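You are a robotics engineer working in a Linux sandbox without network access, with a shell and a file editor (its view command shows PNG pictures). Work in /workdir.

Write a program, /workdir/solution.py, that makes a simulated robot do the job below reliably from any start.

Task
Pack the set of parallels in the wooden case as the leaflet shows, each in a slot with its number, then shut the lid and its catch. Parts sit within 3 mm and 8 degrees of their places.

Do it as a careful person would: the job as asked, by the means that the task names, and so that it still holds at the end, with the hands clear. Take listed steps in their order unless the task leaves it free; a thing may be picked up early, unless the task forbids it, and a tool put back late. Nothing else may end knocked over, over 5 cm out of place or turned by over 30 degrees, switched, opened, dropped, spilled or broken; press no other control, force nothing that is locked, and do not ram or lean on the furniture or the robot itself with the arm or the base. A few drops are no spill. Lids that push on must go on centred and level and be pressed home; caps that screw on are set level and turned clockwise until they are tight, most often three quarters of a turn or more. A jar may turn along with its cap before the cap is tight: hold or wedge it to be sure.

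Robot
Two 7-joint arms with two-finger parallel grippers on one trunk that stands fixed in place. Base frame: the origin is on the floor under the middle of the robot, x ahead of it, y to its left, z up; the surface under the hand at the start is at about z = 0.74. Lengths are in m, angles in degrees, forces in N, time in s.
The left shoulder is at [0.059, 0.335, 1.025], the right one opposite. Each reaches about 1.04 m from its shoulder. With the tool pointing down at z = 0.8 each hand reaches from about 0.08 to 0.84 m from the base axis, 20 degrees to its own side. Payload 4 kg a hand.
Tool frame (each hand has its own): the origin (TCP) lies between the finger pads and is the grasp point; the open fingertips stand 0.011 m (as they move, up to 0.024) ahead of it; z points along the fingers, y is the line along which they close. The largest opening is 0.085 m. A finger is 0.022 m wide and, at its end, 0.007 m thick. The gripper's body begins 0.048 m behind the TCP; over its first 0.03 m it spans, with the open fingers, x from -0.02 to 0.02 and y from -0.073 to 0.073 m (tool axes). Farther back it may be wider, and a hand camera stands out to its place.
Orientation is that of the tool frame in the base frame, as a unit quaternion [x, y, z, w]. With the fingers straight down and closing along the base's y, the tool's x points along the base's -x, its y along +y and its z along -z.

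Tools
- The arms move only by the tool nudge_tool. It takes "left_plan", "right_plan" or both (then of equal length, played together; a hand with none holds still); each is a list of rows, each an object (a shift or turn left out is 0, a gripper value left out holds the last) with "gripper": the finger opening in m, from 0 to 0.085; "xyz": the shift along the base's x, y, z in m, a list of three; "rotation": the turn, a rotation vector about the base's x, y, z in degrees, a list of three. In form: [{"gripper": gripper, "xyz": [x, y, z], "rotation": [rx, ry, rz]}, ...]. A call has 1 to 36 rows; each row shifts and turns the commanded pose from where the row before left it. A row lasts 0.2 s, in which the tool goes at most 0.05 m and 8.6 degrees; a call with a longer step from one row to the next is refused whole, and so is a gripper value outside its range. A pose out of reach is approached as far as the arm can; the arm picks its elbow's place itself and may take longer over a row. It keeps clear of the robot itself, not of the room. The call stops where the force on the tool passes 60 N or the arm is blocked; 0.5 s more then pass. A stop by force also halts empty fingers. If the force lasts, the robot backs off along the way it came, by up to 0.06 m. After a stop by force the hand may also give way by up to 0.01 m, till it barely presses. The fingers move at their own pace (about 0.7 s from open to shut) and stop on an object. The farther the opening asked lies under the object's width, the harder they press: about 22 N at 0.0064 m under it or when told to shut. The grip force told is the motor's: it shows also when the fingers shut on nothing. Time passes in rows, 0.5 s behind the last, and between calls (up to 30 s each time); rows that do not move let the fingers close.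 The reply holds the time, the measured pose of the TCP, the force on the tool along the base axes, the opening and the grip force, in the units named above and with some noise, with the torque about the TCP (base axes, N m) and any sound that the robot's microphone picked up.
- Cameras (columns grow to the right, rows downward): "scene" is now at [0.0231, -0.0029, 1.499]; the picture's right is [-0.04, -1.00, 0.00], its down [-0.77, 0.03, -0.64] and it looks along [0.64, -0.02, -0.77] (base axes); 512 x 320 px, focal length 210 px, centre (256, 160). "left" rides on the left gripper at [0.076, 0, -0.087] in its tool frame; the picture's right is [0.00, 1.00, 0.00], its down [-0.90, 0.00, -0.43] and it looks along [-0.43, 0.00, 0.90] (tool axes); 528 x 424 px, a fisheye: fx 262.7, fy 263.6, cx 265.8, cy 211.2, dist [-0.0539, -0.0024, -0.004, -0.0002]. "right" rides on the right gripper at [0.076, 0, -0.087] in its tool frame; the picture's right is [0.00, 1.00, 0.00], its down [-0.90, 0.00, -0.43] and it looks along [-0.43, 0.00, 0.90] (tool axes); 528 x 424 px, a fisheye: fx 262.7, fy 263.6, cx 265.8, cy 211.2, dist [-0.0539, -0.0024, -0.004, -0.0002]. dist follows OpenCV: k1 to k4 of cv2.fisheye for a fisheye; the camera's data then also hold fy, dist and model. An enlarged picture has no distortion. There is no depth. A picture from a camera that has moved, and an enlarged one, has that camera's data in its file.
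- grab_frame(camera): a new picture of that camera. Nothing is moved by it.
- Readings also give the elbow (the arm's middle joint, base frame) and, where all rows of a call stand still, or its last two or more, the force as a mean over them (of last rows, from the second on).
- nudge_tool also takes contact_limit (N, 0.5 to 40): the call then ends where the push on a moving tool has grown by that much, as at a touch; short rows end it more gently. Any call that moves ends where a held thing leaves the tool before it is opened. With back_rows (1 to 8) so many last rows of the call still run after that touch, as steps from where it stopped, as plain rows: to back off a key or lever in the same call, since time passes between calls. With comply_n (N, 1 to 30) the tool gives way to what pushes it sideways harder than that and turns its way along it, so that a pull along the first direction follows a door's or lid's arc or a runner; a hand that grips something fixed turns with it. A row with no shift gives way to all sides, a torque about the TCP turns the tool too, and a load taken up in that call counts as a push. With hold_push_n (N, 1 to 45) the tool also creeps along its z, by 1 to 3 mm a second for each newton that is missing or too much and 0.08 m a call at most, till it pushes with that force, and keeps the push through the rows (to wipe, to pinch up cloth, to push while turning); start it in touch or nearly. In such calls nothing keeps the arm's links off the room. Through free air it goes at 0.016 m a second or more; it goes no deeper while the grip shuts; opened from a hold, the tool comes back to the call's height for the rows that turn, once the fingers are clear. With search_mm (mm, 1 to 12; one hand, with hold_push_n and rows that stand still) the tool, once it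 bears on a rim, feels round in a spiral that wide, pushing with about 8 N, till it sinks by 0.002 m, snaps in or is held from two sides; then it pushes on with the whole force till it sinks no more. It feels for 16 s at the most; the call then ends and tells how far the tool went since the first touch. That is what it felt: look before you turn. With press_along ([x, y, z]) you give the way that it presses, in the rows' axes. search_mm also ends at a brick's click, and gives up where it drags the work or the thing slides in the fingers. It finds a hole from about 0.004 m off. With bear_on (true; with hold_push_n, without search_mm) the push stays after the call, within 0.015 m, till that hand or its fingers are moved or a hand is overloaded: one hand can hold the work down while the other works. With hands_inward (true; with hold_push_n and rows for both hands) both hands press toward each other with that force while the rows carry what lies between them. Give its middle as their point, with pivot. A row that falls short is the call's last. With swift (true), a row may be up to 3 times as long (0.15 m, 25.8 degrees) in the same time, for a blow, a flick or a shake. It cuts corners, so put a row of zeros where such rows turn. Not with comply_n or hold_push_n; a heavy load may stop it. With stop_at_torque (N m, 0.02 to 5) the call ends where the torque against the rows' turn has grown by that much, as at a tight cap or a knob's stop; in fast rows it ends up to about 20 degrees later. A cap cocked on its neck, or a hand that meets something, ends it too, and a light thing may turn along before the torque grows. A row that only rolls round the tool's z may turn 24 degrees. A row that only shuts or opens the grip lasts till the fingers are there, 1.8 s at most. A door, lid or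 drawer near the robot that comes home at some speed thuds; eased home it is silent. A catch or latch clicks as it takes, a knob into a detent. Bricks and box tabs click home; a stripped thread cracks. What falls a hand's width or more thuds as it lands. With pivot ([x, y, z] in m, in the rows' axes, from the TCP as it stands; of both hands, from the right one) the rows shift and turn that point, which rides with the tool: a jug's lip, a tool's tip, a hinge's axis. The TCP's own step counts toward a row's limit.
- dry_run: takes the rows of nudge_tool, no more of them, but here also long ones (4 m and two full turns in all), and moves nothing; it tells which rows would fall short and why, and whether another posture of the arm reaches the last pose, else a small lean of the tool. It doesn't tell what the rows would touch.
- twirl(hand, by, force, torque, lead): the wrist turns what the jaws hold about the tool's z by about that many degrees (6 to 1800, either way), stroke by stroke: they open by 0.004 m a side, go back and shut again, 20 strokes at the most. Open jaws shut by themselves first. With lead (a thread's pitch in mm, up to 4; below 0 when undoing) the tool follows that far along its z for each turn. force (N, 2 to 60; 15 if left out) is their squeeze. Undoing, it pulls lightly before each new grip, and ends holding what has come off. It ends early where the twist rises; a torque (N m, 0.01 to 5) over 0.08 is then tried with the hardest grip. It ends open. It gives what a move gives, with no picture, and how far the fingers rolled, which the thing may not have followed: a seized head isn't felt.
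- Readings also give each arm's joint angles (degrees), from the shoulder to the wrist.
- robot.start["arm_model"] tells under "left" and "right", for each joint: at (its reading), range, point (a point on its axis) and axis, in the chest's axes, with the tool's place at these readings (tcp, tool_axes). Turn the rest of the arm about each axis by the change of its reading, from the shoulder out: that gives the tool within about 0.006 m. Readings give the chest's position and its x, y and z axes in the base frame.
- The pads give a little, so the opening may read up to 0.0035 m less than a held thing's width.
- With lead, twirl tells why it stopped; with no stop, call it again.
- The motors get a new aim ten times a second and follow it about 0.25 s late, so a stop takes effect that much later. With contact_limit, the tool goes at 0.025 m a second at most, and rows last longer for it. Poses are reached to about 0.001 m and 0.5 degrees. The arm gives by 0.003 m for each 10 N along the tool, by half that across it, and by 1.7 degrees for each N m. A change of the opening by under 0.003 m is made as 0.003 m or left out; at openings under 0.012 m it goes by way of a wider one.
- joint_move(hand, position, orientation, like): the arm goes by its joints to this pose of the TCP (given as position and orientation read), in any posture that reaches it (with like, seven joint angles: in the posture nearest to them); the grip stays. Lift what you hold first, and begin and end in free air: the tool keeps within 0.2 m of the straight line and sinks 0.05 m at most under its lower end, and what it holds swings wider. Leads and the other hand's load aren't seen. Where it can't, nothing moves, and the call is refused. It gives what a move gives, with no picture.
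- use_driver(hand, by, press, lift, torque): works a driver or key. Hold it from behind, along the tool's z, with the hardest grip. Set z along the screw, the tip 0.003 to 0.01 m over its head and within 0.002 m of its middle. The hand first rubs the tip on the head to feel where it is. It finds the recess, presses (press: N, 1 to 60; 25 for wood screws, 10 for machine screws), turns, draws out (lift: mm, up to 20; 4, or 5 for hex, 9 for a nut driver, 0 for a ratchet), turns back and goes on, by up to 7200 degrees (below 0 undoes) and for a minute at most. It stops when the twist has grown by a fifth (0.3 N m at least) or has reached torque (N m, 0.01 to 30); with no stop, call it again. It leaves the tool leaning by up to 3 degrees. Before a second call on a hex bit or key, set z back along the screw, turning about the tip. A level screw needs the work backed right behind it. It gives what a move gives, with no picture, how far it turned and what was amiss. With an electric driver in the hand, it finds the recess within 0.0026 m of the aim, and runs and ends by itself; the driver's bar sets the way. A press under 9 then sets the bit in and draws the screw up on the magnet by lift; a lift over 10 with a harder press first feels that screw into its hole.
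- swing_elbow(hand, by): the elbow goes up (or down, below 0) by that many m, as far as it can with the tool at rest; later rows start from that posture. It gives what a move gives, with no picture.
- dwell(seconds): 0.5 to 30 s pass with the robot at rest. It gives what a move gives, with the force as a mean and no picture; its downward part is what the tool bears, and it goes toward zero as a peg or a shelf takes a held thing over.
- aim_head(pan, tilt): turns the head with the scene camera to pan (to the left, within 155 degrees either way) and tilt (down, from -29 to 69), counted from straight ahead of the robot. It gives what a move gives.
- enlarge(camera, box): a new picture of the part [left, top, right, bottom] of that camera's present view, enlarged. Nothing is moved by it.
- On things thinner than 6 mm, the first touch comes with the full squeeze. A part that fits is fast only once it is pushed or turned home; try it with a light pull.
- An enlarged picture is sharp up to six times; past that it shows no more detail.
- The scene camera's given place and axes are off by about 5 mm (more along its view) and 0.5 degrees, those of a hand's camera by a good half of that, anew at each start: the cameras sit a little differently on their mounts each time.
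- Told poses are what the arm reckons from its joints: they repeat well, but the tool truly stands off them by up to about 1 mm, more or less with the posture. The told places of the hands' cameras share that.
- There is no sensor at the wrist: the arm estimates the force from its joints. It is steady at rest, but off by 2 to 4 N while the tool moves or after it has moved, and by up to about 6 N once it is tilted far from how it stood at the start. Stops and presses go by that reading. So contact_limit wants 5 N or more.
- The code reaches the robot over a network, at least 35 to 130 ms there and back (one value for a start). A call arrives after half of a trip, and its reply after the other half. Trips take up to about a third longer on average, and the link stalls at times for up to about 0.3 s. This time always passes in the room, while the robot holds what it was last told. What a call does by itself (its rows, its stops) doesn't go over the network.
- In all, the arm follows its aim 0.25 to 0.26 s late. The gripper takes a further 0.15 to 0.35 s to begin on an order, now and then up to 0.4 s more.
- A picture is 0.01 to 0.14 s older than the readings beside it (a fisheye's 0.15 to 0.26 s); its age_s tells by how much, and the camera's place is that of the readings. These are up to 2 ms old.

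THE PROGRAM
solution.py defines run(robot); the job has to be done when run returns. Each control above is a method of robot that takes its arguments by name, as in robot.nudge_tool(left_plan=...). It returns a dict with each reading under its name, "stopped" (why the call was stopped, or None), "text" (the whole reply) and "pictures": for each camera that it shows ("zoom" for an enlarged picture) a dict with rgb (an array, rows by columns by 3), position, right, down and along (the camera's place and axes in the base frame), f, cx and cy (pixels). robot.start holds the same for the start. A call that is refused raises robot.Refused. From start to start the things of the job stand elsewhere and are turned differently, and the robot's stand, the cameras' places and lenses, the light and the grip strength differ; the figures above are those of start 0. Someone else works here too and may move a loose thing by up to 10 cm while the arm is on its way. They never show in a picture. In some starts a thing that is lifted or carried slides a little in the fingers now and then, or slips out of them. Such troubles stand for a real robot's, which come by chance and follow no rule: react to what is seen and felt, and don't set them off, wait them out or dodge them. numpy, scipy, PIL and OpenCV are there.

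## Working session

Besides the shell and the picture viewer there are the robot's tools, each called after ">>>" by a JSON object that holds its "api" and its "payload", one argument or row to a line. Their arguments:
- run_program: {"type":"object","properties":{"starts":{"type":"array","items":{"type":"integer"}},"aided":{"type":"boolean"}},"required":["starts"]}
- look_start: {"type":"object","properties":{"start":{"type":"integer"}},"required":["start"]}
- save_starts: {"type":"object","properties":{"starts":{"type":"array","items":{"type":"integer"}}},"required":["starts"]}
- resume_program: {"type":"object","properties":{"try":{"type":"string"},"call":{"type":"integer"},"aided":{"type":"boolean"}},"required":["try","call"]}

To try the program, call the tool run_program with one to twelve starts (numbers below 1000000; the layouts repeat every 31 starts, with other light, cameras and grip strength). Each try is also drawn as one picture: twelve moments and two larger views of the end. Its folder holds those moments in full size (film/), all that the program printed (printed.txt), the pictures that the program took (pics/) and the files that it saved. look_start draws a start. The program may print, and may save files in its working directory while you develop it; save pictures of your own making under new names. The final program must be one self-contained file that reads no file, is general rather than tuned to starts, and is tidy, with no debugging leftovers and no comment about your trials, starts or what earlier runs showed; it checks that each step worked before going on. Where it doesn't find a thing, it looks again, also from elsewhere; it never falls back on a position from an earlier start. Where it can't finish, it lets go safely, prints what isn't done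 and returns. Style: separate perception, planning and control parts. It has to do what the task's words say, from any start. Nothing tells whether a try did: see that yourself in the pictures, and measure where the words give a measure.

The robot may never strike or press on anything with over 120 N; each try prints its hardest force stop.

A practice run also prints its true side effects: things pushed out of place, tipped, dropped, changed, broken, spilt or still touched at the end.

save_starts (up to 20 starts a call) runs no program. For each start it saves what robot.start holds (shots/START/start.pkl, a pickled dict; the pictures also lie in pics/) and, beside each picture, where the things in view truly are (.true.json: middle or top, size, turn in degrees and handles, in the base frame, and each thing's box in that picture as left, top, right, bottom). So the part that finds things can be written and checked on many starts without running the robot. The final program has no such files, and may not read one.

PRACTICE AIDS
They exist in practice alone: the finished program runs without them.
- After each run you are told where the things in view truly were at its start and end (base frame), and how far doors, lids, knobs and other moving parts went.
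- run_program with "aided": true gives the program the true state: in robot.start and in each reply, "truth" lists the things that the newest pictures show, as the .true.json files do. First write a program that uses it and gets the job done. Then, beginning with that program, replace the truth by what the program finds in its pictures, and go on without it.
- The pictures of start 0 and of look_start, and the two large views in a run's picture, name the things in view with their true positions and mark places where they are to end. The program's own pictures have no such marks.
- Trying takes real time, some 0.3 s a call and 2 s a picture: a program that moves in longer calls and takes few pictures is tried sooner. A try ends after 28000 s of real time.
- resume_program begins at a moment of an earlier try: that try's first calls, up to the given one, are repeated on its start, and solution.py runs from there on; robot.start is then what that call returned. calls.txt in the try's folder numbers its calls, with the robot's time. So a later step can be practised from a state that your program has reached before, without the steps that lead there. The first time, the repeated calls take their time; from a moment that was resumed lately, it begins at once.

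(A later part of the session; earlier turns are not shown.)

```bash
cd /workdir; cat src/12_see_parts.py src/20_plan.py
```

```text
# ---- the bench and the loose parts ----------------------------------------------------
def blobs(mask, least):
    count, labels, stats, _ = cv2.connectedComponentsWithStats(mask.astype(np.uint8))
    return [labels == k for k in range(1, count) if stats[k, cv2.CC_STAT_AREA] >= least]


def footprint(points):
    """The least level rectangle around some points: its frame, length and width."""
    middle, spans, angle = cv2.minAreaRect(points[:, :2].astype(np.float32))
    yaw = wrap((angle + (90 if spans[0] < spans[1] else 0)) * DEG, np.pi)
    return Frame.level(*middle, points[0, 2], yaw), max(spans), min(spans)


def blanked(view, image, boxes):
    """A copy of an image of a view, with zeros where the boxes and the fingers show."""
    image = image.copy()
    for box in list(boxes) + view.fingers:
        pixels = np.clip(view.project(box.points(0.03)), -2000, 2000).astype(np.int32)
        cv2.fillConvexPoly(image, cv2.convexHull(pixels), 0)
    return image


class BenchMap:
    """A picture laid flat on the bench, without the parts of it that some boxes take up."""

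    def __init__(self, view, screens):
        self.view = view
        self.patch = Patch(Frame.level(0.67, 0.0, TABLE_Z), (0.42, 0.66), 1.5 * MM)
        rgb = view.colours(self.patch.points)
        clear = blanked(view, np.ones(view.rgb.shape[:2], np.float32), screens)
        self.seen = (view.sample(clear, self.patch.points) > 0.5) & (rgb.max(axis=-1) > 45)
        self.red, self.blue = np.moveaxis(cv2.blur(hues(rgb), (2, 2)) - view.tint, -1, 0)
        self.green = self.seen & (np.hypot(self.red, self.blue) < 0.13)
        self.light = brightness(rgb) - np.median(brightness(rgb)[self.green])

    def racks(self):
        """The blue racks on the green, each with a mark for how well it shows."""
        blue = ~spread(~spread(self.seen & (self.blue > 0.45), 8), 8)
        for blob in blobs(blue, 4000):
            top = self.view.at_height(self.patch.points[blob], TABLE_Z + RACK_SIZE[2])
            frame, length, width = footprint(top)
            miss = abs(length - RACK_SIZE[0]) + abs(width - RACK_SIZE[1])
            around = spread(blob, 10) & ~spread(blob, 4) & self.seen & (self.blue < 0.4)
            if miss < 0.06 and self.green[around].sum() > 0.4 * around.sum():
                sight = frame.p - self.view.camera.p
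                yield 1 - 10 * miss + 0.3 * np.linalg.norm(sight[:2]) / sight[2], frame

    def top(self):
        """Points of the bench that show green."""
        return self.patch.points[~spread(~self.green, 4)][:, :2]

    def leaflet(self, bench):
        """The two ends of the foot of the leaflet, where it stands on the bench, or None."""
        paper = self.seen & (self.light > 0.25) & (np.hypot(self.red - 0.35, self.blue - 0.08) < 0.2)
        paper &= bench.distance(self.patch.points) < 0
        paper = ~spread(~spread(spread(~spread(~paper, 3), 3), 6), 6)
        sheets = blobs(paper, 2500)
        if not sheets:
            return None
        points = self.patch.points[max(sheets, key=np.sum)]
        foot = points[points[:, 0] < points[:, 0].min() + 0.03]
        return foot.min(axis=0), foot.max(axis=0)


def block_outline(size, eye):
    """The edges of a block that an eye sees; the face that looks at it counts the most."""
    half, faces = np.array(size) / 2, []
    for axis, sign in itertools.product(range(3), (1, -1)):
        spans = np.delete(np.diag(half), axis, axis=0)
        centre = sign * half[axis] * np.eye(3)[axis] - half[2] * UP
        sight = unit(eye - centre)
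        u, v = spans - np.outer(spans @ sight, sight)
        breadth = 2 * np.linalg.norm(np.cross(u, v)) / max(np.linalg.norm(u), np.linalg.norm(v))
        if sign * sight[axis] > 0 and breadth > 1.5 * MM:
            faces.append((sign * sight[axis], sides(centre + rectangle(1, 1)[:, :2] @ spans)))
    lines = {}
    for rank, (_, edges) in enumerate(sorted(faces, key=lambda face: -face[0])):
        for a, b in edges:
            lines.setdefault(tuple((a + b).round(6)), trace([(a, b)], 4 if rank else 12))
    return np.vstack(list(lines.values()))


def bottle_outline(height, eye):
    """The rims and the flanks of the oil bottle that an eye sees."""
    cap, body = BOTTLE.top[0] / 2, BOTTLE.size[0] / 2
    outward = np.array([heading(a * DEG) for a in range(0, 360, 15)])
    parts = []
    for radius, depth, whole in ((cap, 0, eye[2] > 0), (cap, CAP_HEIGHT, False),
                                 (body, BOTTLE_SHOULDER, eye[2] > 0), (body, height, eye[2] < -height)):
        rim = np.stack([radius * outward - depth * UP, np.cross(UP, outward)], axis=1)
        parts.append(rim[whole | (outward @ eye > radius)])
    if np.linalg.norm(eye[:2]) > 0.3 * np.linalg.norm(eye):
        across = unit(np.cross(UP, eye))
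        parts.append(trace([(s * r * across - a * UP, s * r * across - b * UP) for s in (1, -1)
                            for r, a, b in ((cap, 0, CAP_HEIGHT), (body, BOTTLE_SHOULDER, height))], 5))
    return np.vstack(parts)


def fit_part(views, kind, frame, freedom, screens=(), sunk=0.0):
    """A part's frame near the given one, and how clearly it shows there, from 0 to 1.

    The freedom counts in level axes, x heading the way of the part's.
    """
    level, height = Frame.level(*frame.p, frame.yaw), kind.height - sunk
    tilt, eyes = level.inverse() @ frame, [frame.local(view.camera.p) for view in views]
    outlines = [bottle_outline(height, eye) if kind.is_round
                else block_outline((*kind.size[:2], height), eye) for eye in eyes]
    fitted, support = fit_outline(views, [o @ tilt.R.T for o in outlines], level, freedom, screens)
    return fitted @ tilt, support.mean()


def fit_held(view, kind, frame):
    """The frame of a part in the fingers: as it was gripped, slid down or, seldom, turned."""
    fits, pitch = [], 1.2 if kind.is_round else 0.15
    for drop, freedom, doubt in ((0, leeway(0.8, 0.4, 0.3, 0, pitch, 0.2), 0.0),
                                 (5, leeway(0.8, 0.4, 1.4, 0, pitch, 0.2), 0.04),
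                                 (3, leeway(2.0, 0.4, 2.5, 0, 3.0, 0.2), 0.1)):
        fitted, clear = fit_part([view], kind, frame.shifted(-drop * MM * UP), freedom)
        fits.append((clear - doubt, fitted))
    log('  held', [(round(c, 2), show(frame.inverse() @ f)) for c, f in fits])
    clear, fitted = max(fits, key=lambda fit: fit[0])
    return fitted if clear > 0.3 else frame


def is_seated(view, kind, seat, screens):
    """Whether a part shows in its seat, rather than with an end, or all of it, on the rim."""
    lying = [seat, seat.shifted(RECESS_DEPTH * UP)]
    for end in () if kind.is_round else (-1, 1):
        foot = seat([end * kind.size[0] / 2, 0.0, -kind.height])
        lying.append(seat.turned(end * RECESS_DEPTH / kind.size[0] * seat.R[:, 1], foot))
    freedoms = [leeway(0.6, 0.5, 0.3, 0, 0.1, 0.3)] + [leeway(1.5, 0.5, 0.3, 0, 0.1, 0.3)] * 3
    clear = [fit_part([view], kind, frame, freedom, screens, RECESS_DEPTH)[1]
             for frame, freedom in zip(lying, freedoms)]
    log('  seated', np.round(clear, 2))
    return clear[0] > max(0.3, *clear[1:])


def find_parallels(view, rack):
    """For each parallel that stands across a rack, its frame and clearness if of each size."""
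    kind, step = PARALLELS[34], 0.5 * MM
    around = Frame.level(*rack.p[:2], RACK_FLOOR_Z + kind.height, rack.yaw + np.pi / 2)
    fine = Patch(around, np.array(kind.top) / 2 + 4 * MM, step)
    pattern = np.float32((np.abs(fine.xy) < np.array(kind.top) / 2).all(axis=-1))
    places = Patch(around, (12 * MM, RACK_SIZE[0] / 2 + 10 * MM), step)
    flat = view.colours(Patch(around, (fine.count + places.count) * step, step).points).mean(axis=-1)
    scores = cv2.matchTemplate(flat, cv2.GaussianBlur(pattern, (0, 0), 1.0), cv2.TM_CCOEFF_NORMED)
    outline, found = trace(sides(rectangle(*np.array(kind.top) / 2)), 12), []
    while scores.max() > 0.45:
        _, (column, row) = peak(scores)
        scores[max(int(row) - 20, 0):int(row) + 21] = 0
        fits = []
        for kind in PARALLELS.values():
            top = Frame(view.at_height(places.point(column, row), RACK_FLOOR_Z + kind.height), around.R)
            frame, support = fit_outline([view], [outline], top, leeway(2, 0.6, 0, 0, 0, 0.7))
            fits.append((frame, support.mean()))
        if max(clear for _, clear in fits) > 0.45:
            found.append(fits)
    return found


def name_parallels(found):
    """The parts that best explain such fits, with at most a pair of each size."""
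    clear = np.array([[clear for _, clear in fits] for fits in found]).reshape(-1, len(SIZES))
    rows, columns = linear_sum_assignment(np.repeat(clear, 2, axis=1), maximize=True)
    return [Part(PARALLELS[SIZES[k]], found[row][k][0]) for row, k in zip(rows, columns // 2)]


# ---- searching for a part that may lie anyhow -----------------------------------------
def sightings(view, kind, top, screens):
    """Points of the bench where a wide picture has the colour of a kind, with the areas."""
    patch = Patch(Frame(np.r_[top.frame.p[:2], TABLE_Z + 15 * MM]), top.half[:2] + 15 * MM, 1.5 * MM)
    mask = view.sample(blanked(view, view.mask(kind.colours), screens), patch.points) > 0.5
    for blob in blobs(spread(mask, 3), 100):
        solid = blob & ~spread(~mask, 1)
        if solid.sum() > 5:
            yield patch.points[solid].mean(axis=0), (blob & mask).sum() * patch.step ** 2


def resting_poses(kind, middle):
    """Frames in which a part may lie with its middle and its length as in the given one."""
    if kind.is_round:
        turns = [[0, 0, 0]] + [[0, side * 90, 0] for side in (-1, 1)]
    else:
        turns = [[roll, 0, 0] for roll in range(-60, 91, 30)]
    return [middle @ Frame(np.zeros(3), turn(np.array(by) * DEG)) @ Frame(kind.height / 2 * UP)
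            for by in turns]


def find_part(views, kind, near, screens):
    """The frame of a part that two close pictures show near a point, or None."""
    masks, best = [blanked(view, view.mask(kind.colours), screens) for view in views], np.zeros((0, 3))
    for z in TABLE_Z + np.arange(2, 80, 3) * MM:
        patch = Patch(Frame.level(*near[:2], z), (0.09, 0.09), MM)
        both = np.all([view.sample(mask, patch.points) > 0.5 for view, mask in zip(views, masks)], axis=0)
        best = max([best] + [patch.points[blob] for blob in blobs(both, 60)], key=len)
    if len(best) == 0:
        return None
    fits = [fit_part(views, kind, frame, leeway(3, 3, 4, 6, 5, 3), screens)
            for frame in resting_poses(kind, footprint(best)[0])]
    frame, clear = max(fits, key=lambda fit: fit[1])
    log('  find', footprint(best), [round(c, 2) for _, c in fits], frame.p, frame.R[2])
    return frame if clear > 0.3 else None


# ======================================================================================
# Planning
# ======================================================================================
# A pose is [x, y, z, yaw, lean x, lean y]: the TCP, the way the camera stands out from an
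# upright tool, and the way and angle by which the fingers then swing out of the vertical.
FINGERS_DOWN = np.diag([1.0, -1.0, -1.0])
CLEARANCE, TRUNK_ROOM = 20 * MM, 0.15


def pose_axes(poses):
    poses = np.atleast_2d(poses)
    zero = np.zeros(len(poses))
    lean = turn(np.c_[poses[:, 5], -poses[:, 4], zero])
    return lean @ turn(np.c_[zero, zero, poses[:, 3]]) @ FINGERS_DOWN


def pose_frame(pose):
    return Frame(np.array(pose[:3]), pose_axes(pose)[0])


def frame_pose(frame, near_yaw):
    along = frame.R[:, 2]
    lean = along[:2] / np.sinc(np.arccos(np.clip(-along[2], -1, 1)) / np.pi)
    yaw = azimuth(turn([-lean[1], lean[0], 0.0]) @ frame.R[:, 0])
    return np.r_[frame.p, near_yaw + wrap(yaw - near_yaw), lean]


def pose_distance(a, b):
    d = np.asarray(b) - a
    return (np.linalg.norm(d[..., :3], axis=-1) + 0.06 * np.abs(d[..., 3])
            + 0.15 * np.linalg.norm(d[..., 4:], axis=-1))


def between(a, b, step=0.012):
    return np.linspace(a, b, int(pose_distance(a, b) / step) + 2)


def lid_boxes(case, angle):
    """The hollow lid and, last, the hasp that stands out from its front."""
    lid, x, y, z = lid_frame(case, angle), CASE_HALF[0], -LID_LENGTH, LID_DEPTH
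    spans = [([-x, y, z - LID_WALL], [x, 0, z]), ([-x, y, 0], [x, y + LID_WALL, z]),
             ([-x, -LID_WALL, 0], [x, 0, z]), ([-x, y, 0], [LID_WALL - x, 0, z]),
             ([x - LID_WALL, y, 0], [x, 0, z]),
             ([-HASP_WIDTH / 2, y - HASP_LENGTH - 3 * MM, 8 * MM], [HASP_WIDTH / 2, y, 30 * MM])]
    return [Box.spanning(lid, low, high) for low, high in spans]


def hand_balls(opening):
    """The gripper, its camera and the wrist as balls [x, y, z, radius] in the tool's frame."""
    g, tip = opening / 2 / MM, tip_reach(opening) / MM
    balls = []
    for s in (-1, 1):
        for x in (-7.5, 0, 7.5):
            balls += [[x, s * (g + 3.5), tip - z, 3.5] for z in (3.5, 12, 22, 33)]
        balls += [[0, s * (g + 6), tip - z, 8] for z in (13, 23, 33)]
        knuckle = np.array([50 + 0.25 * g, -71 - 0.3 * g])
        for t in np.linspace(0, 1, 6):
            y, z = (1 - t) * np.array([g + 10, tip - 48]) + t * knuckle
            balls += [[x, s * y, z, 12] for x in (-6, 6)]
        balls += [[x, s * (8 + 0.4 * g), -45, 10] for x in (-10, 10)]
        balls += [[50, s * y, -160, 22] for y in (10, 30)]
    balls += [[0, 0, -z, 41] for z in (90, 115, 135)]
    balls += [[0, 0, -z, 48] for z in (170, 200, 230, 260, 290, 315)]
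    balls += [[84, 0, -100, 21], [60, 0, -118, 14]]
    return np.array(balls) * MM


class Reach:
    """Where one arm can put its tool, with the elbow held up, and what it would touch there."""

    def __init__(self, shoulder):
        self.shoulder = np.array(shoulder)

    def outward(self, point):
        return azimuth(np.asarray(point)[..., :3] - self.shoulder)

    def pose(self, frame):
        return frame_pose(frame, self.outward(frame.p))

    def joints(self, poses, axes):
        wrist = poses[:, :3] - WRIST_TO_TCP * axes[:, :, 2]
        span = np.linalg.norm(wrist - self.shoulder, axis=1, keepdims=True)
        along = (wrist - self.shoulder) / span
        foot = np.minimum((UPPER_ARM ** 2 - FOREARM ** 2 + span ** 2) / (2 * span), UPPER_ARM)
        rise = np.sqrt(UPPER_ARM ** 2 - foot ** 2)
        return self.shoulder + foot * along + rise * unit(UP - along * along[:, 2:]), wrist

    def slack(self, poses):
        """The least room to a joint's end; 1 is ample, and below 0 is too near."""
        poses = np.atleast_2d(poses)
        axes = pose_axes(poses)
        elbow, wrist = self.joints(poses, axes)
        x, y, z = np.einsum('ni,nij->jn', unit(wrist - elbow), axes)
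        bend, roll = np.arccos(np.clip(z, -1, 1)), np.arctan2(y, x)
        span = np.linalg.norm(wrist - self.shoulder, axis=1)
        wound = np.abs(poses[:, 3] - self.outward(wrist))
        return np.min([(0.724 - span) / 0.03, (span - 0.28) / 0.03, (112 * DEG - bend) / (10 * DEG),
                       (np.linalg.norm(wrist[:, :2], axis=1) - TRUNK_ROOM) / 0.03,
                       (bend - 15 * DEG) / (10 * DEG), (160 * DEG - np.abs(roll)) / (20 * DEG),
                       (170 * DEG - wound) / (20 * DEG)], axis=0)

    def clearance(self, poses, balls, boxes):
        """The least distance of the hand's balls, and of the arm, from the boxes (to 40 mm)."""
        poses = np.atleast_2d(poses)
        axes = pose_axes(poses)
        elbow, wrist = self.joints(poses, axes)
        share = np.linspace(0, 1, 7)[:, None]
        hand = poses[:, None, :3] + balls[:, :3] @ axes.transpose(0, 2, 1)
        arm = np.concatenate([elbow[:, None] + share * (end - elbow)[:, None]
                              for end in (wrist, self.shoulder)], axis=1)
        least = np.full(len(poses), 40 * MM)
        for points, radii in ((hand, balls[:, 3]), (arm, np.full(arm.shape[1], 55 * MM))):
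            middles = points.mean(axis=0)
            sizes = np.linalg.norm(points - middles, axis=-1).max(axis=0) + radii
            for box in boxes:
                near = box.distance(middles) < sizes + 40 * MM
                if near.any():
                    gaps = box.distance(points[:, near]) - radii[near]
                    least = np.minimum(least, gaps.min(axis=1))
        return least

    def leaned(self, pose):
        """The pose with the least lean away from the shoulder that the arm reaches."""
        out = heading(self.outward(pose))[:2]
        poses = np.array([np.r_[pose[:4], lean * DEG * out] for lean in range(0, 50, 5)])
        slack = self.slack(poses)
        return poses[np.argmax(np.minimum(slack, 0.4))]


def find_route(reach, start, goal, balls, boxes):
    """Poses that lead from start to goal clear of the boxes, by a lazily checked roadmap."""
    ends = np.array([start, goal])
    room = np.minimum(reach.clearance(ends, balls, boxes) - 1.5 * MM, CLEARANCE)
    slack = np.minimum(reach.slack(ends) - 0.15, 0.0)
    nodes, free, random = [start, goal], {}, np.random.default_rng(1)

    def is_free(i, j):
        if (i, j) not in free:
            poses = between(nodes[i], nodes[j])
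            near = pose_distance(ends[:, None], poses[None])
            needed = np.minimum((room[:, None] + 0.12 * near).min(axis=0), CLEARANCE)
            least = min([slack[k] for k in (i, j) if k < 2], default=0.0)
            free[i, j] = (reach.slack(poses).min() >= least
                          and np.all(reach.clearance(poses, balls, boxes) >= needed))
        return free[i, j]

    def shortest():
        poses = np.array(nodes)
        to_goal = pose_distance(poses, goal)
        queue, done = [(to_goal[0], 0.0, (0,))], set()
        while queue:
            _, cost, path = heapq.heappop(queue)
            if path[-1] in done or (len(path) > 1 and not is_free(*path[-2:])):
                continue
            if path[-1] == 1:
                return [nodes[k] for k in path[1:]]
            done.add(path[-1])
            costs = cost + pose_distance(poses, nodes[path[-1]]) + 0.03
            for k in set(range(len(nodes))) - done:
                heapq.heappush(queue, (costs[k] + to_goal[k], costs[k], path + (k,)))
        return None

    if is_free(0, 1):
        return [goal]
    extra = [end + np.r_[0, 0, up, 0, 0, 0] for end in ends for up in (0.03, 0.07, 0.14, 0.25)]
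    for spread in (0.08, 0.14, 0.2):
        for _ in range(70):
            pose = start + random.random() * (goal - start)
            pose[:2] += random.normal(0, spread, 2)
            pose[2] = random.uniform(TABLE_Z + 0.12, TABLE_Z + 0.38)
            pose[3] += random.normal(0, 3 * spread)
            extra.append(reach.leaned(pose))
        extra = np.array(extra)
        usable = (reach.slack(extra) > 0) & (reach.clearance(extra, balls, boxes) > CLEARANCE)
        nodes.extend(extra[usable])
        route, extra = shortest(), []
        if route:
            return route
    raise Trouble('no clear way for the arm')


def eyes_over(point, height):
    """Places for a camera about straight over a point, each with a cost."""
    return eyes_around(point, height, [np.zeros(3)]) + [
        (eye, cost + 0.08) for eye, cost in eyes_around(point, height, slant=0.25)]


def eyes_around(point, height, sides=None, slant=0.42):
    """Places for a camera that looks down on a point at a slant from some sides."""
    sides = [heading(a * DEG) for a in range(0, 360, 60)] if sides is None else sides
    return [(point + more * height * (UP + slant * side), 0.4 * (more - 1))
            for side in sides for more in (1, 1.3, 1.7)]


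def vantages(reach, now, points, eyes, balls, boxes, screens, yaws=None):
    """Poses from which the hand's camera looks down on the points, the handiest first."""
    out = reach.outward(points.mean(axis=0))
    yaws = out + np.arange(-150, 151, 30) * DEG if yaws is None else yaws
    eyes = [(eye, cost) for eye, cost in eyes if not any(box.hides(eye, points).any() for box in screens)]
    table = [np.r_[eye, out + wrap(yaw - out), lean * DEG * heading(out)[:2], cost + 0.003 * lean]
             for (eye, cost), yaw, lean in itertools.product(eyes, yaws, range(0, 41, 10))]
    if not table:
        return
    poses, costs = np.array(table)[:, :6], np.array(table)[:, 6]
    axes = pose_axes(poses)
    rays = unit((points[None] - poses[:, None, :3]) @ (axes @ CAMERA_AXES))
    shown = np.mean((rays[..., 2] > np.cos(52 * DEG)) & (np.abs(rays[..., 1] + 0.24) < 0.42), axis=1)
    poses[:, :3] -= axes @ CAMERA_PLACE
    costs = costs + 0.3 * pose_distance(now, poses) + 0.5 * (1 - shown)
    usable = np.flatnonzero((reach.slack(poses) > 0.2) & (shown > 0.6))
    for k in usable[np.argsort(costs[usable])]:
        if reach.clearance(poses[k], balls, boxes)[0] > CLEARANCE:
            yield poses[k]
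```

```bash
cd /workdir; cat src/22_plan_moves.py src/24_plan_case.py
```

```text
# ---- what stands on the bench ---------------------------------------------------------
@dataclass
class Bench:
    top: Box
    racks: list
    fixtures: list
    case: Frame
    parts: list = field(default_factory=list)
    lid: float = LID_OPEN

    def place_case(self, case):
        self.case = case
        for part in self.parts:
            if part.seat is not None:
                part.frame = case @ part.kind.seat(part.seat)

    def with_case_at(self, case):
        bench = replace(self, parts=[replace(part) for part in self.parts])
        bench.place_case(case)
        return bench

    def loose(self, *kinds):
        return [part for part in self.parts if part.seat is None and (not kinds or part.kind in kinds)]

    def free_seats(self, kind):
        return sorted(set(range(len(kind.seats))) - {p.seat for p in self.parts if p.kind is kind})

    def lid_boxes(self):
        return [box.grown(3 * MM) for box in lid_boxes(self.case, self.lid)]

    def screens(self, without=None):
        """What may hide a part from a camera."""
        return self.lid_boxes() + [part.box().grown(MM) for part in self.parts if part is not without]

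    def boxes(self, without=None, lid=True):
        """Everything that a hand must keep clear of."""
        (x, y, _), edge = self.top.frame.p, self.top.half[1] + 40 * MM
        floor = Frame.level(x, y, TABLE_Z)
        around = [Box.spanning(floor, [-self.top.half[0], -1, -0.2], [1, 1, 0]),
                  Box.spanning(floor, [-self.top.half[0], edge, 0], [1, 1, 0.08]),
                  Box.spanning(floor, [-self.top.half[0], -1, 0], [1, -edge, 0.08])]
        return (around + self.fixtures + [case_box(self.case)] + (self.lid_boxes() if lid else [])
                + [part.box() for part in self.parts if part is not without])


def rack_box(rack):
    return Box(rack.shifted(-RACK_SIZE[2] / 2 * UP), RACK_SIZE / 2)


def leaflet_box(low, high):
    """The leaflet, which leans back from its foot, with the stand behind it."""
    foot = Frame(np.array([low[0], low[1], TABLE_Z]), turn([0.0, LEAFLET_LEAN, 0.0]))
    return Box.spanning(foot, [-6 * MM, -15 * MM, 0], [0.17, high[1] - low[1] + 0.15, LEAFLET_HEIGHT])


def lay_out(views, case):
    """The bench with its racks and leaflet, from wide pictures; the first two may be from anywhere."""
    lid = Box.spanning(lid_frame(case, LID_OPEN), [-CASE_HALF[0], -LID_LENGTH - HASP_LENGTH, 0],
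                       [CASE_HALF[0], 0, LID_DEPTH])
    maps = [BenchMap(view, [box.grown(4 * MM) for box in (case_box(case), lid)]) for view in views]
    low, high = np.percentile(np.vstack([m.top() for m in maps[2:]]), [0.2, 99.8], axis=0)
    top, racks = Box.spanning(Frame(np.zeros(3)), np.r_[low, 0], np.r_[high, 2]), []
    for _, rack in sorted((found for m in maps for found in m.racks()), key=lambda found: -found[0]):
        if all(np.linalg.norm(rack.p - other.p) > 0.1 for other in racks):
            racks.append(rack)
    feet = [foot for foot in (m.leaflet(top) for m in maps[2:]) if foot is not None]
    leaflets = [leaflet_box(*max(feet, key=lambda foot: foot[1][1] - foot[0][1]))] if feet else []
    log('LAY', low, high, [r.p for r in racks], feet[:1], case.p, case.yaw / DEG)
    return Bench(top, racks, [rack_box(rack) for rack in racks] + leaflets, case)


# ---- taking and placing ---------------------------------------------------------------
LIFT = 27 * MM                      # how far over a loose part the fingers wait and lift it
HOVER, DOOR = 18 * MM, 55 * MM      # how far over its seat a part is looked at, and comes in


@dataclass
class Grip:
    tool: Frame                     # in the part's frame
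    width: float
    cost: float

    @property
    def opening(self):
        return min(self.width + (6 if self.width < 8 * MM else 12) * MM, FULL_OPENING)


@dataclass
class Move:
    reach: Reach
    part: Part
    grip: Grip
    start: Frame                    # the part's frame, turned the way in which it is gripped
    goal: Frame
    seat: int
    cost: float


def grips(kind):
    """Ways to pinch a part from above, the tool leaning in the plane of its pads."""
    sides = [(0.0, kind.top[1])] + ([(np.pi / 2, kind.top[0])] if kind is STONE else [])
    for (yaw, width), lean in itertools.product(sides, np.arange(-20, 41, 10) * DEG):
        axes = turn(yaw * UP) @ turn([0.0, -lean, 0.0]) @ FINGERS_DOWN
        corner = FINGER_WIDTH / 2 * abs(np.sin(lean))
        depth = min(12 * MM + corner, CAP_HEIGHT - 2 * MM if kind.is_round
                    else kind.height - RECESS_DEPTH - 1.5 * MM)
        tcp = (corner - depth) * UP - tip_reach(width) * axes[:, 2]
        yield Grip(Frame(tcp, axes), width, (lean / (30 * DEG)) ** 2 * (1 if lean > 0 else 3) + yaw / 4)


def like_frames(kind, frame):
    """The frames in which a part looks just as it does in this one."""
    return [frame @ Frame.level(0, 0, 0, a * DEG) for a in range(0, 360, 30 if kind.is_round else 180)]


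def rate(reach, tools, shifts, balls, boxes):
    """A cost for each tool frame; infinite where the arm can't make all the shifts from it."""
    poses = np.array([reach.pose(tool) for tool in tools])
    paths = poses[:, None] + np.c_[shifts, np.zeros((len(shifts), 3))]
    slack = reach.slack(paths.reshape(-1, 6)).reshape(len(tools), -1).min(axis=1)
    costs, usable = np.full(len(tools), np.inf), np.flatnonzero(slack > -0.1)
    if len(usable):
        room = np.min([reach.clearance(poses, balls, boxes) for poses in paths[usable].swapaxes(0, 1)], 0)
        cost = 0.5 * np.exp(-slack[usable] / 0.4) + np.exp(-np.maximum(room, 0) / (4 * MM))
        wound = np.abs(poses[usable, 3] - reach.outward(poses[usable]))
        costs[usable] = np.where(room > 0, cost + 0.04 * wound, np.inf)
    return costs


def best_turns(reach, kind, frame, some_grips, shifts, boxes):
    """For each grip the cheapest of a frame's likes, as (cost, frame)."""
    frames, best = like_frames(kind, frame), []
    for _, group in itertools.groupby(some_grips, key=lambda grip: grip.width):
        group = list(group)
        tools = [like @ grip.tool for grip in group for like in frames]
        costs = rate(reach, tools, shifts, hand_balls(group[0].opening), boxes).reshape(len(group), -1)
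        best += [(row.min(), frames[row.argmin()]) for row in costs]
    return best


def takings(reach, bench, part, some_grips):
    shifts = np.outer([0, 15 * MM, 30 * MM], UP)
    return best_turns(reach, part.kind, part.frame, some_grips, shifts, bench.boxes(without=part))


def door_shift(case, goal):
    """From a seat to where the hand is free to rise, out from under the open lid."""
    return case.R @ np.array([0.0, min(0.0, 48 * MM - case.local(goal.p)[1]), DOOR])


def placings(reach, bench, part, goal, some_grips):
    door = door_shift(bench.case, goal) if case_box(bench.case).distance(goal.p) < 0.04 else DOOR * UP
    shifts = np.array([0 * UP, HOVER * UP, (HOVER * UP + door) / 2, door])
    return best_turns(reach, part.kind, goal, some_grips, shifts, bench.boxes(without=part))


def moves_between(reach, bench, parts, goals):
    """The best move of one arm for each of some like parts to each goal: {seat: frame}."""
    all_grips = list(grips(parts[0].kind))
    ends = {seat: placings(reach, bench, parts[0], goal, all_grips) for seat, goal in goals.items()}
    for part in parts:
        starts = takings(reach, bench, part, all_grips)
        far = abs(part.frame.p[1] - reach.shoulder[1])
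        for seat, end in ends.items():
            move = min((Move(reach, part, grip, start, goal, seat, grip.cost + take + place + far)
                        for grip, (take, start), (place, goal) in zip(all_grips, starts, end)),
                       key=lambda move: move.cost)
            if np.isfinite(move.cost):
                yield move


def plan_moves(reaches, bench, kind):
    """The cheapest moves that bring the loose parts of a kind into its free seats."""
    parts = bench.loose(kind)
    goals = {seat: bench.case @ kind.seat(seat) for seat in bench.free_seats(kind)}
    if not parts:
        return []
    moves = [move for reach in reaches for move in moves_between(reach, bench, parts, goals)]
    for count in range(min(len(parts), len(goals)), 0, -1):
        sets = [some for some in itertools.combinations(moves, count)
                if len({move.part for move in some}) == len({move.seat for move in some}) == count]
        if sets:
            return list(min(sets, key=lambda some: sum(move.cost for move in some)))
    return []


def plan_relay(reaches, bench, part):
    """A move to a free place on the bench, for a part that can't go straight into the case."""
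    boxes = bench.boxes(without=part)[1:]
    spots = [np.array([x, y, TABLE_Z + part.kind.height])
             for x in np.arange(0.42, 0.7, 0.04) for y in np.arange(-0.4, 0.41, 0.04)]
    spots = [p for p in spots if bench.top.distance(p) < -55 * MM
             and min(box.distance(p) for box in boxes) > 65 * MM]
    spots.sort(key=lambda p: np.linalg.norm(p - part.frame.p) + 2 * abs(p[0] - 0.5))
    for spot, yaw in itertools.product(spots[:8], (0, np.pi / 2)):
        goal = Frame.level(*spot, yaw)
        later = replace(bench, parts=[Part(p.kind, goal) if p is part else p for p in bench.parts])
        moves = [move for reach in reaches for move in moves_between(reach, bench, [part], {None: goal})]
        if moves and plan_moves(reaches, later, part.kind):
            return min(moves, key=lambda move: move.cost)
    return None


# ---- the lid, the catch and the place of the case -------------------------------------
HASP_LEFT = 72 * DEG                # how far the hasp stands out when the lid is down


def pinch_on_hasp(case, side, lid, hasp, lean):
    """The tool with its pads on the hasp's edges, and its wrist leaning toward the hinge."""
    axes = case.R @ turn([-lean, 0.0, 0.0]) @ turn(side * np.pi / 2 * UP) @ FINGERS_DOWN
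    point = hasp_frame(case, lid, hasp)([0.0, -28 * MM, 0.0])
    return Frame(point - (tip_reach(HASP_WIDTH) - 9 * MM) * axes[:, 2], axes)


def path_cost(reach, tools, opening, boxes_along):
    """A cost for a path of tool frames; infinite where it is out of reach or not clear."""
    poses = np.array([reach.pose(tool) for tool in tools])
    slack, balls = reach.slack(poses).min(), hand_balls(opening)
    if slack < 0:
        return np.inf
    room = min(reach.clearance(pose, balls, boxes)[0] for pose, boxes in zip(poses, boxes_along))
    return np.exp(-slack / 0.4) + np.exp(-room / (4 * MM)) if room > 0 else np.inf


def plan_lid(reaches, bench):
    """An arm and the strokes, as tool frames, by which it lowers the lid by its hasp; or None.

    The lid turns farther than a hand can turn with it. So the first strokes only fold the
    hasp, which then unfolds again during the last stroke, as the lid comes down.
    """
    fixed, plans = bench.boxes(lid=False), []
    for reach, side, lean, folded in itertools.product(
            reaches, (-1, 1), np.arange(-40, 91, 10) * DEG, np.array([42, 32, 22, 12]) * DEG):
        swing = LID_OPEN - (HASP_LEFT - folded)
        steps = np.linspace(HASP_OPEN, folded, int((HASP_OPEN - folded) / swing) + 2)
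        strokes = [np.linspace([LID_OPEN, a, lean], [LID_OPEN, b, lean - (a - b)], 7)
                   for a, b in zip(steps, steps[1:])]
        strokes.append(np.linspace([LID_OPEN, folded, lean], [0, HASP_LEFT, lean - swing], 31))
        states = np.vstack([stroke[::3] for stroke in strokes])
        cost = path_cost(reach, [pinch_on_hasp(bench.case, side, *state) for state in states],
                         HASP_WIDTH + 14 * MM, (fixed + lid_boxes(bench.case, s[0])[:-1] for s in states))
        plans.append((cost + 0.1 * len(strokes), reach, side, strokes))
    cost, reach, side, strokes = min(plans, key=lambda plan: plan[0])
    log(plan=(cost, reach.shoulder[1], side, strokes[-1][[0, -1]] / DEG))
    if np.isinf(cost):
        return None
    return reach, [[pinch_on_hasp(bench.case, side, *state) for state in stroke] for stroke in strokes]


def finger_on_hasp(case, axes, hasp):
    """The shut fingers with an edge of their tips on the outside of the hasp."""
    edge = hasp_frame(case, 0.0, hasp)([0.0, -24 * MM, 2 * MM])
    inward = axes[:, 0] * np.sign(axes[:, 0] @ case.R[:, 1])
    return Frame(edge - FINGER_WIDTH / 2 * inward - tip_reach(0.0) * axes[:, 2], axes)


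def plan_catch(reaches, bench):
    """An arm and the tool frames by which it folds the hasp down and presses it home; or None."""
    boxes, plans = bench.boxes(lid=False) + lid_boxes(bench.case, 0.0)[:-1], []
    for reach, side, tilt, lean in itertools.product(
            reaches, (-1, 1), np.arange(-40, 41, 10) * DEG, np.array([3, 8, 20]) * DEG):
        axes = bench.case.R @ turn([lean, 0.0, 0.0]) @ turn([0.0, tilt, 0.0]) @ turn(side * np.pi / 2 * UP) @ FINGERS_DOWN
        tools = [finger_on_hasp(bench.case, axes, hasp * DEG) for hasp in range(110, -11, -10)]
        cost = path_cost(reach, tools[:-1:11] + tools[6:7], 0.0, itertools.repeat(boxes))
        plans.append((cost + tilt ** 2 + lean, reach, tools))
    cost, reach, tools = min(plans, key=lambda plan: plan[0])
    log(plan=(cost, reach.shoulder[1], bench.case.R.T @ tools[0].R[:, 2]))
    return None if np.isinf(cost) else (reach, tools)


def is_workable(reaches, bench):
    """Whether the arms reach all that is left to do at the case where it stands."""
    packed = replace(bench, parts=[])
    return (plan_lid(reaches, packed) is not None and plan_catch(reaches, packed) is not None
            and all(len(plan_moves(reaches, bench, kind)) == len(bench.loose(kind))
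                    for kind in (PARALLELS[SIZES[0]], PARALLELS[SIZES[-1]])))


def plan_case_shift(reaches, bench):
    """The shortest shift of the case to where it is within easy reach; None if there is none."""
    things = bench.fixtures + [part.box() for part in bench.loose()]
    foot = case_box(bench.case).points(0.015)
    shell = np.vstack([foot, lid_boxes(bench.case, LID_OPEN)[2].points(0.015)])
    least = min([12 * MM] + [box.distance(shell).min() for box in things])
    shifts = [np.array([-x, y, 0.0]) for x in np.arange(0, 0.25, 0.025) for y in np.arange(-2, 3) * 0.025]
    for spare, shift in itertools.product((20 * MM, 0.0), sorted(shifts, key=np.linalg.norm)):
        swept = np.vstack([shell + share * shift for share in (0.25, 0.5, 0.75, 1)])
        room = min(box.distance(swept).min() for box in things)
        if shift.any() and (room < least or bench.top.distance(foot + shift).max() > 0):
            continue
        if is_workable(reaches, bench.with_case_at(bench.case.shifted(shift + [spare, 0, 0]))):
            return shift
    return None
```

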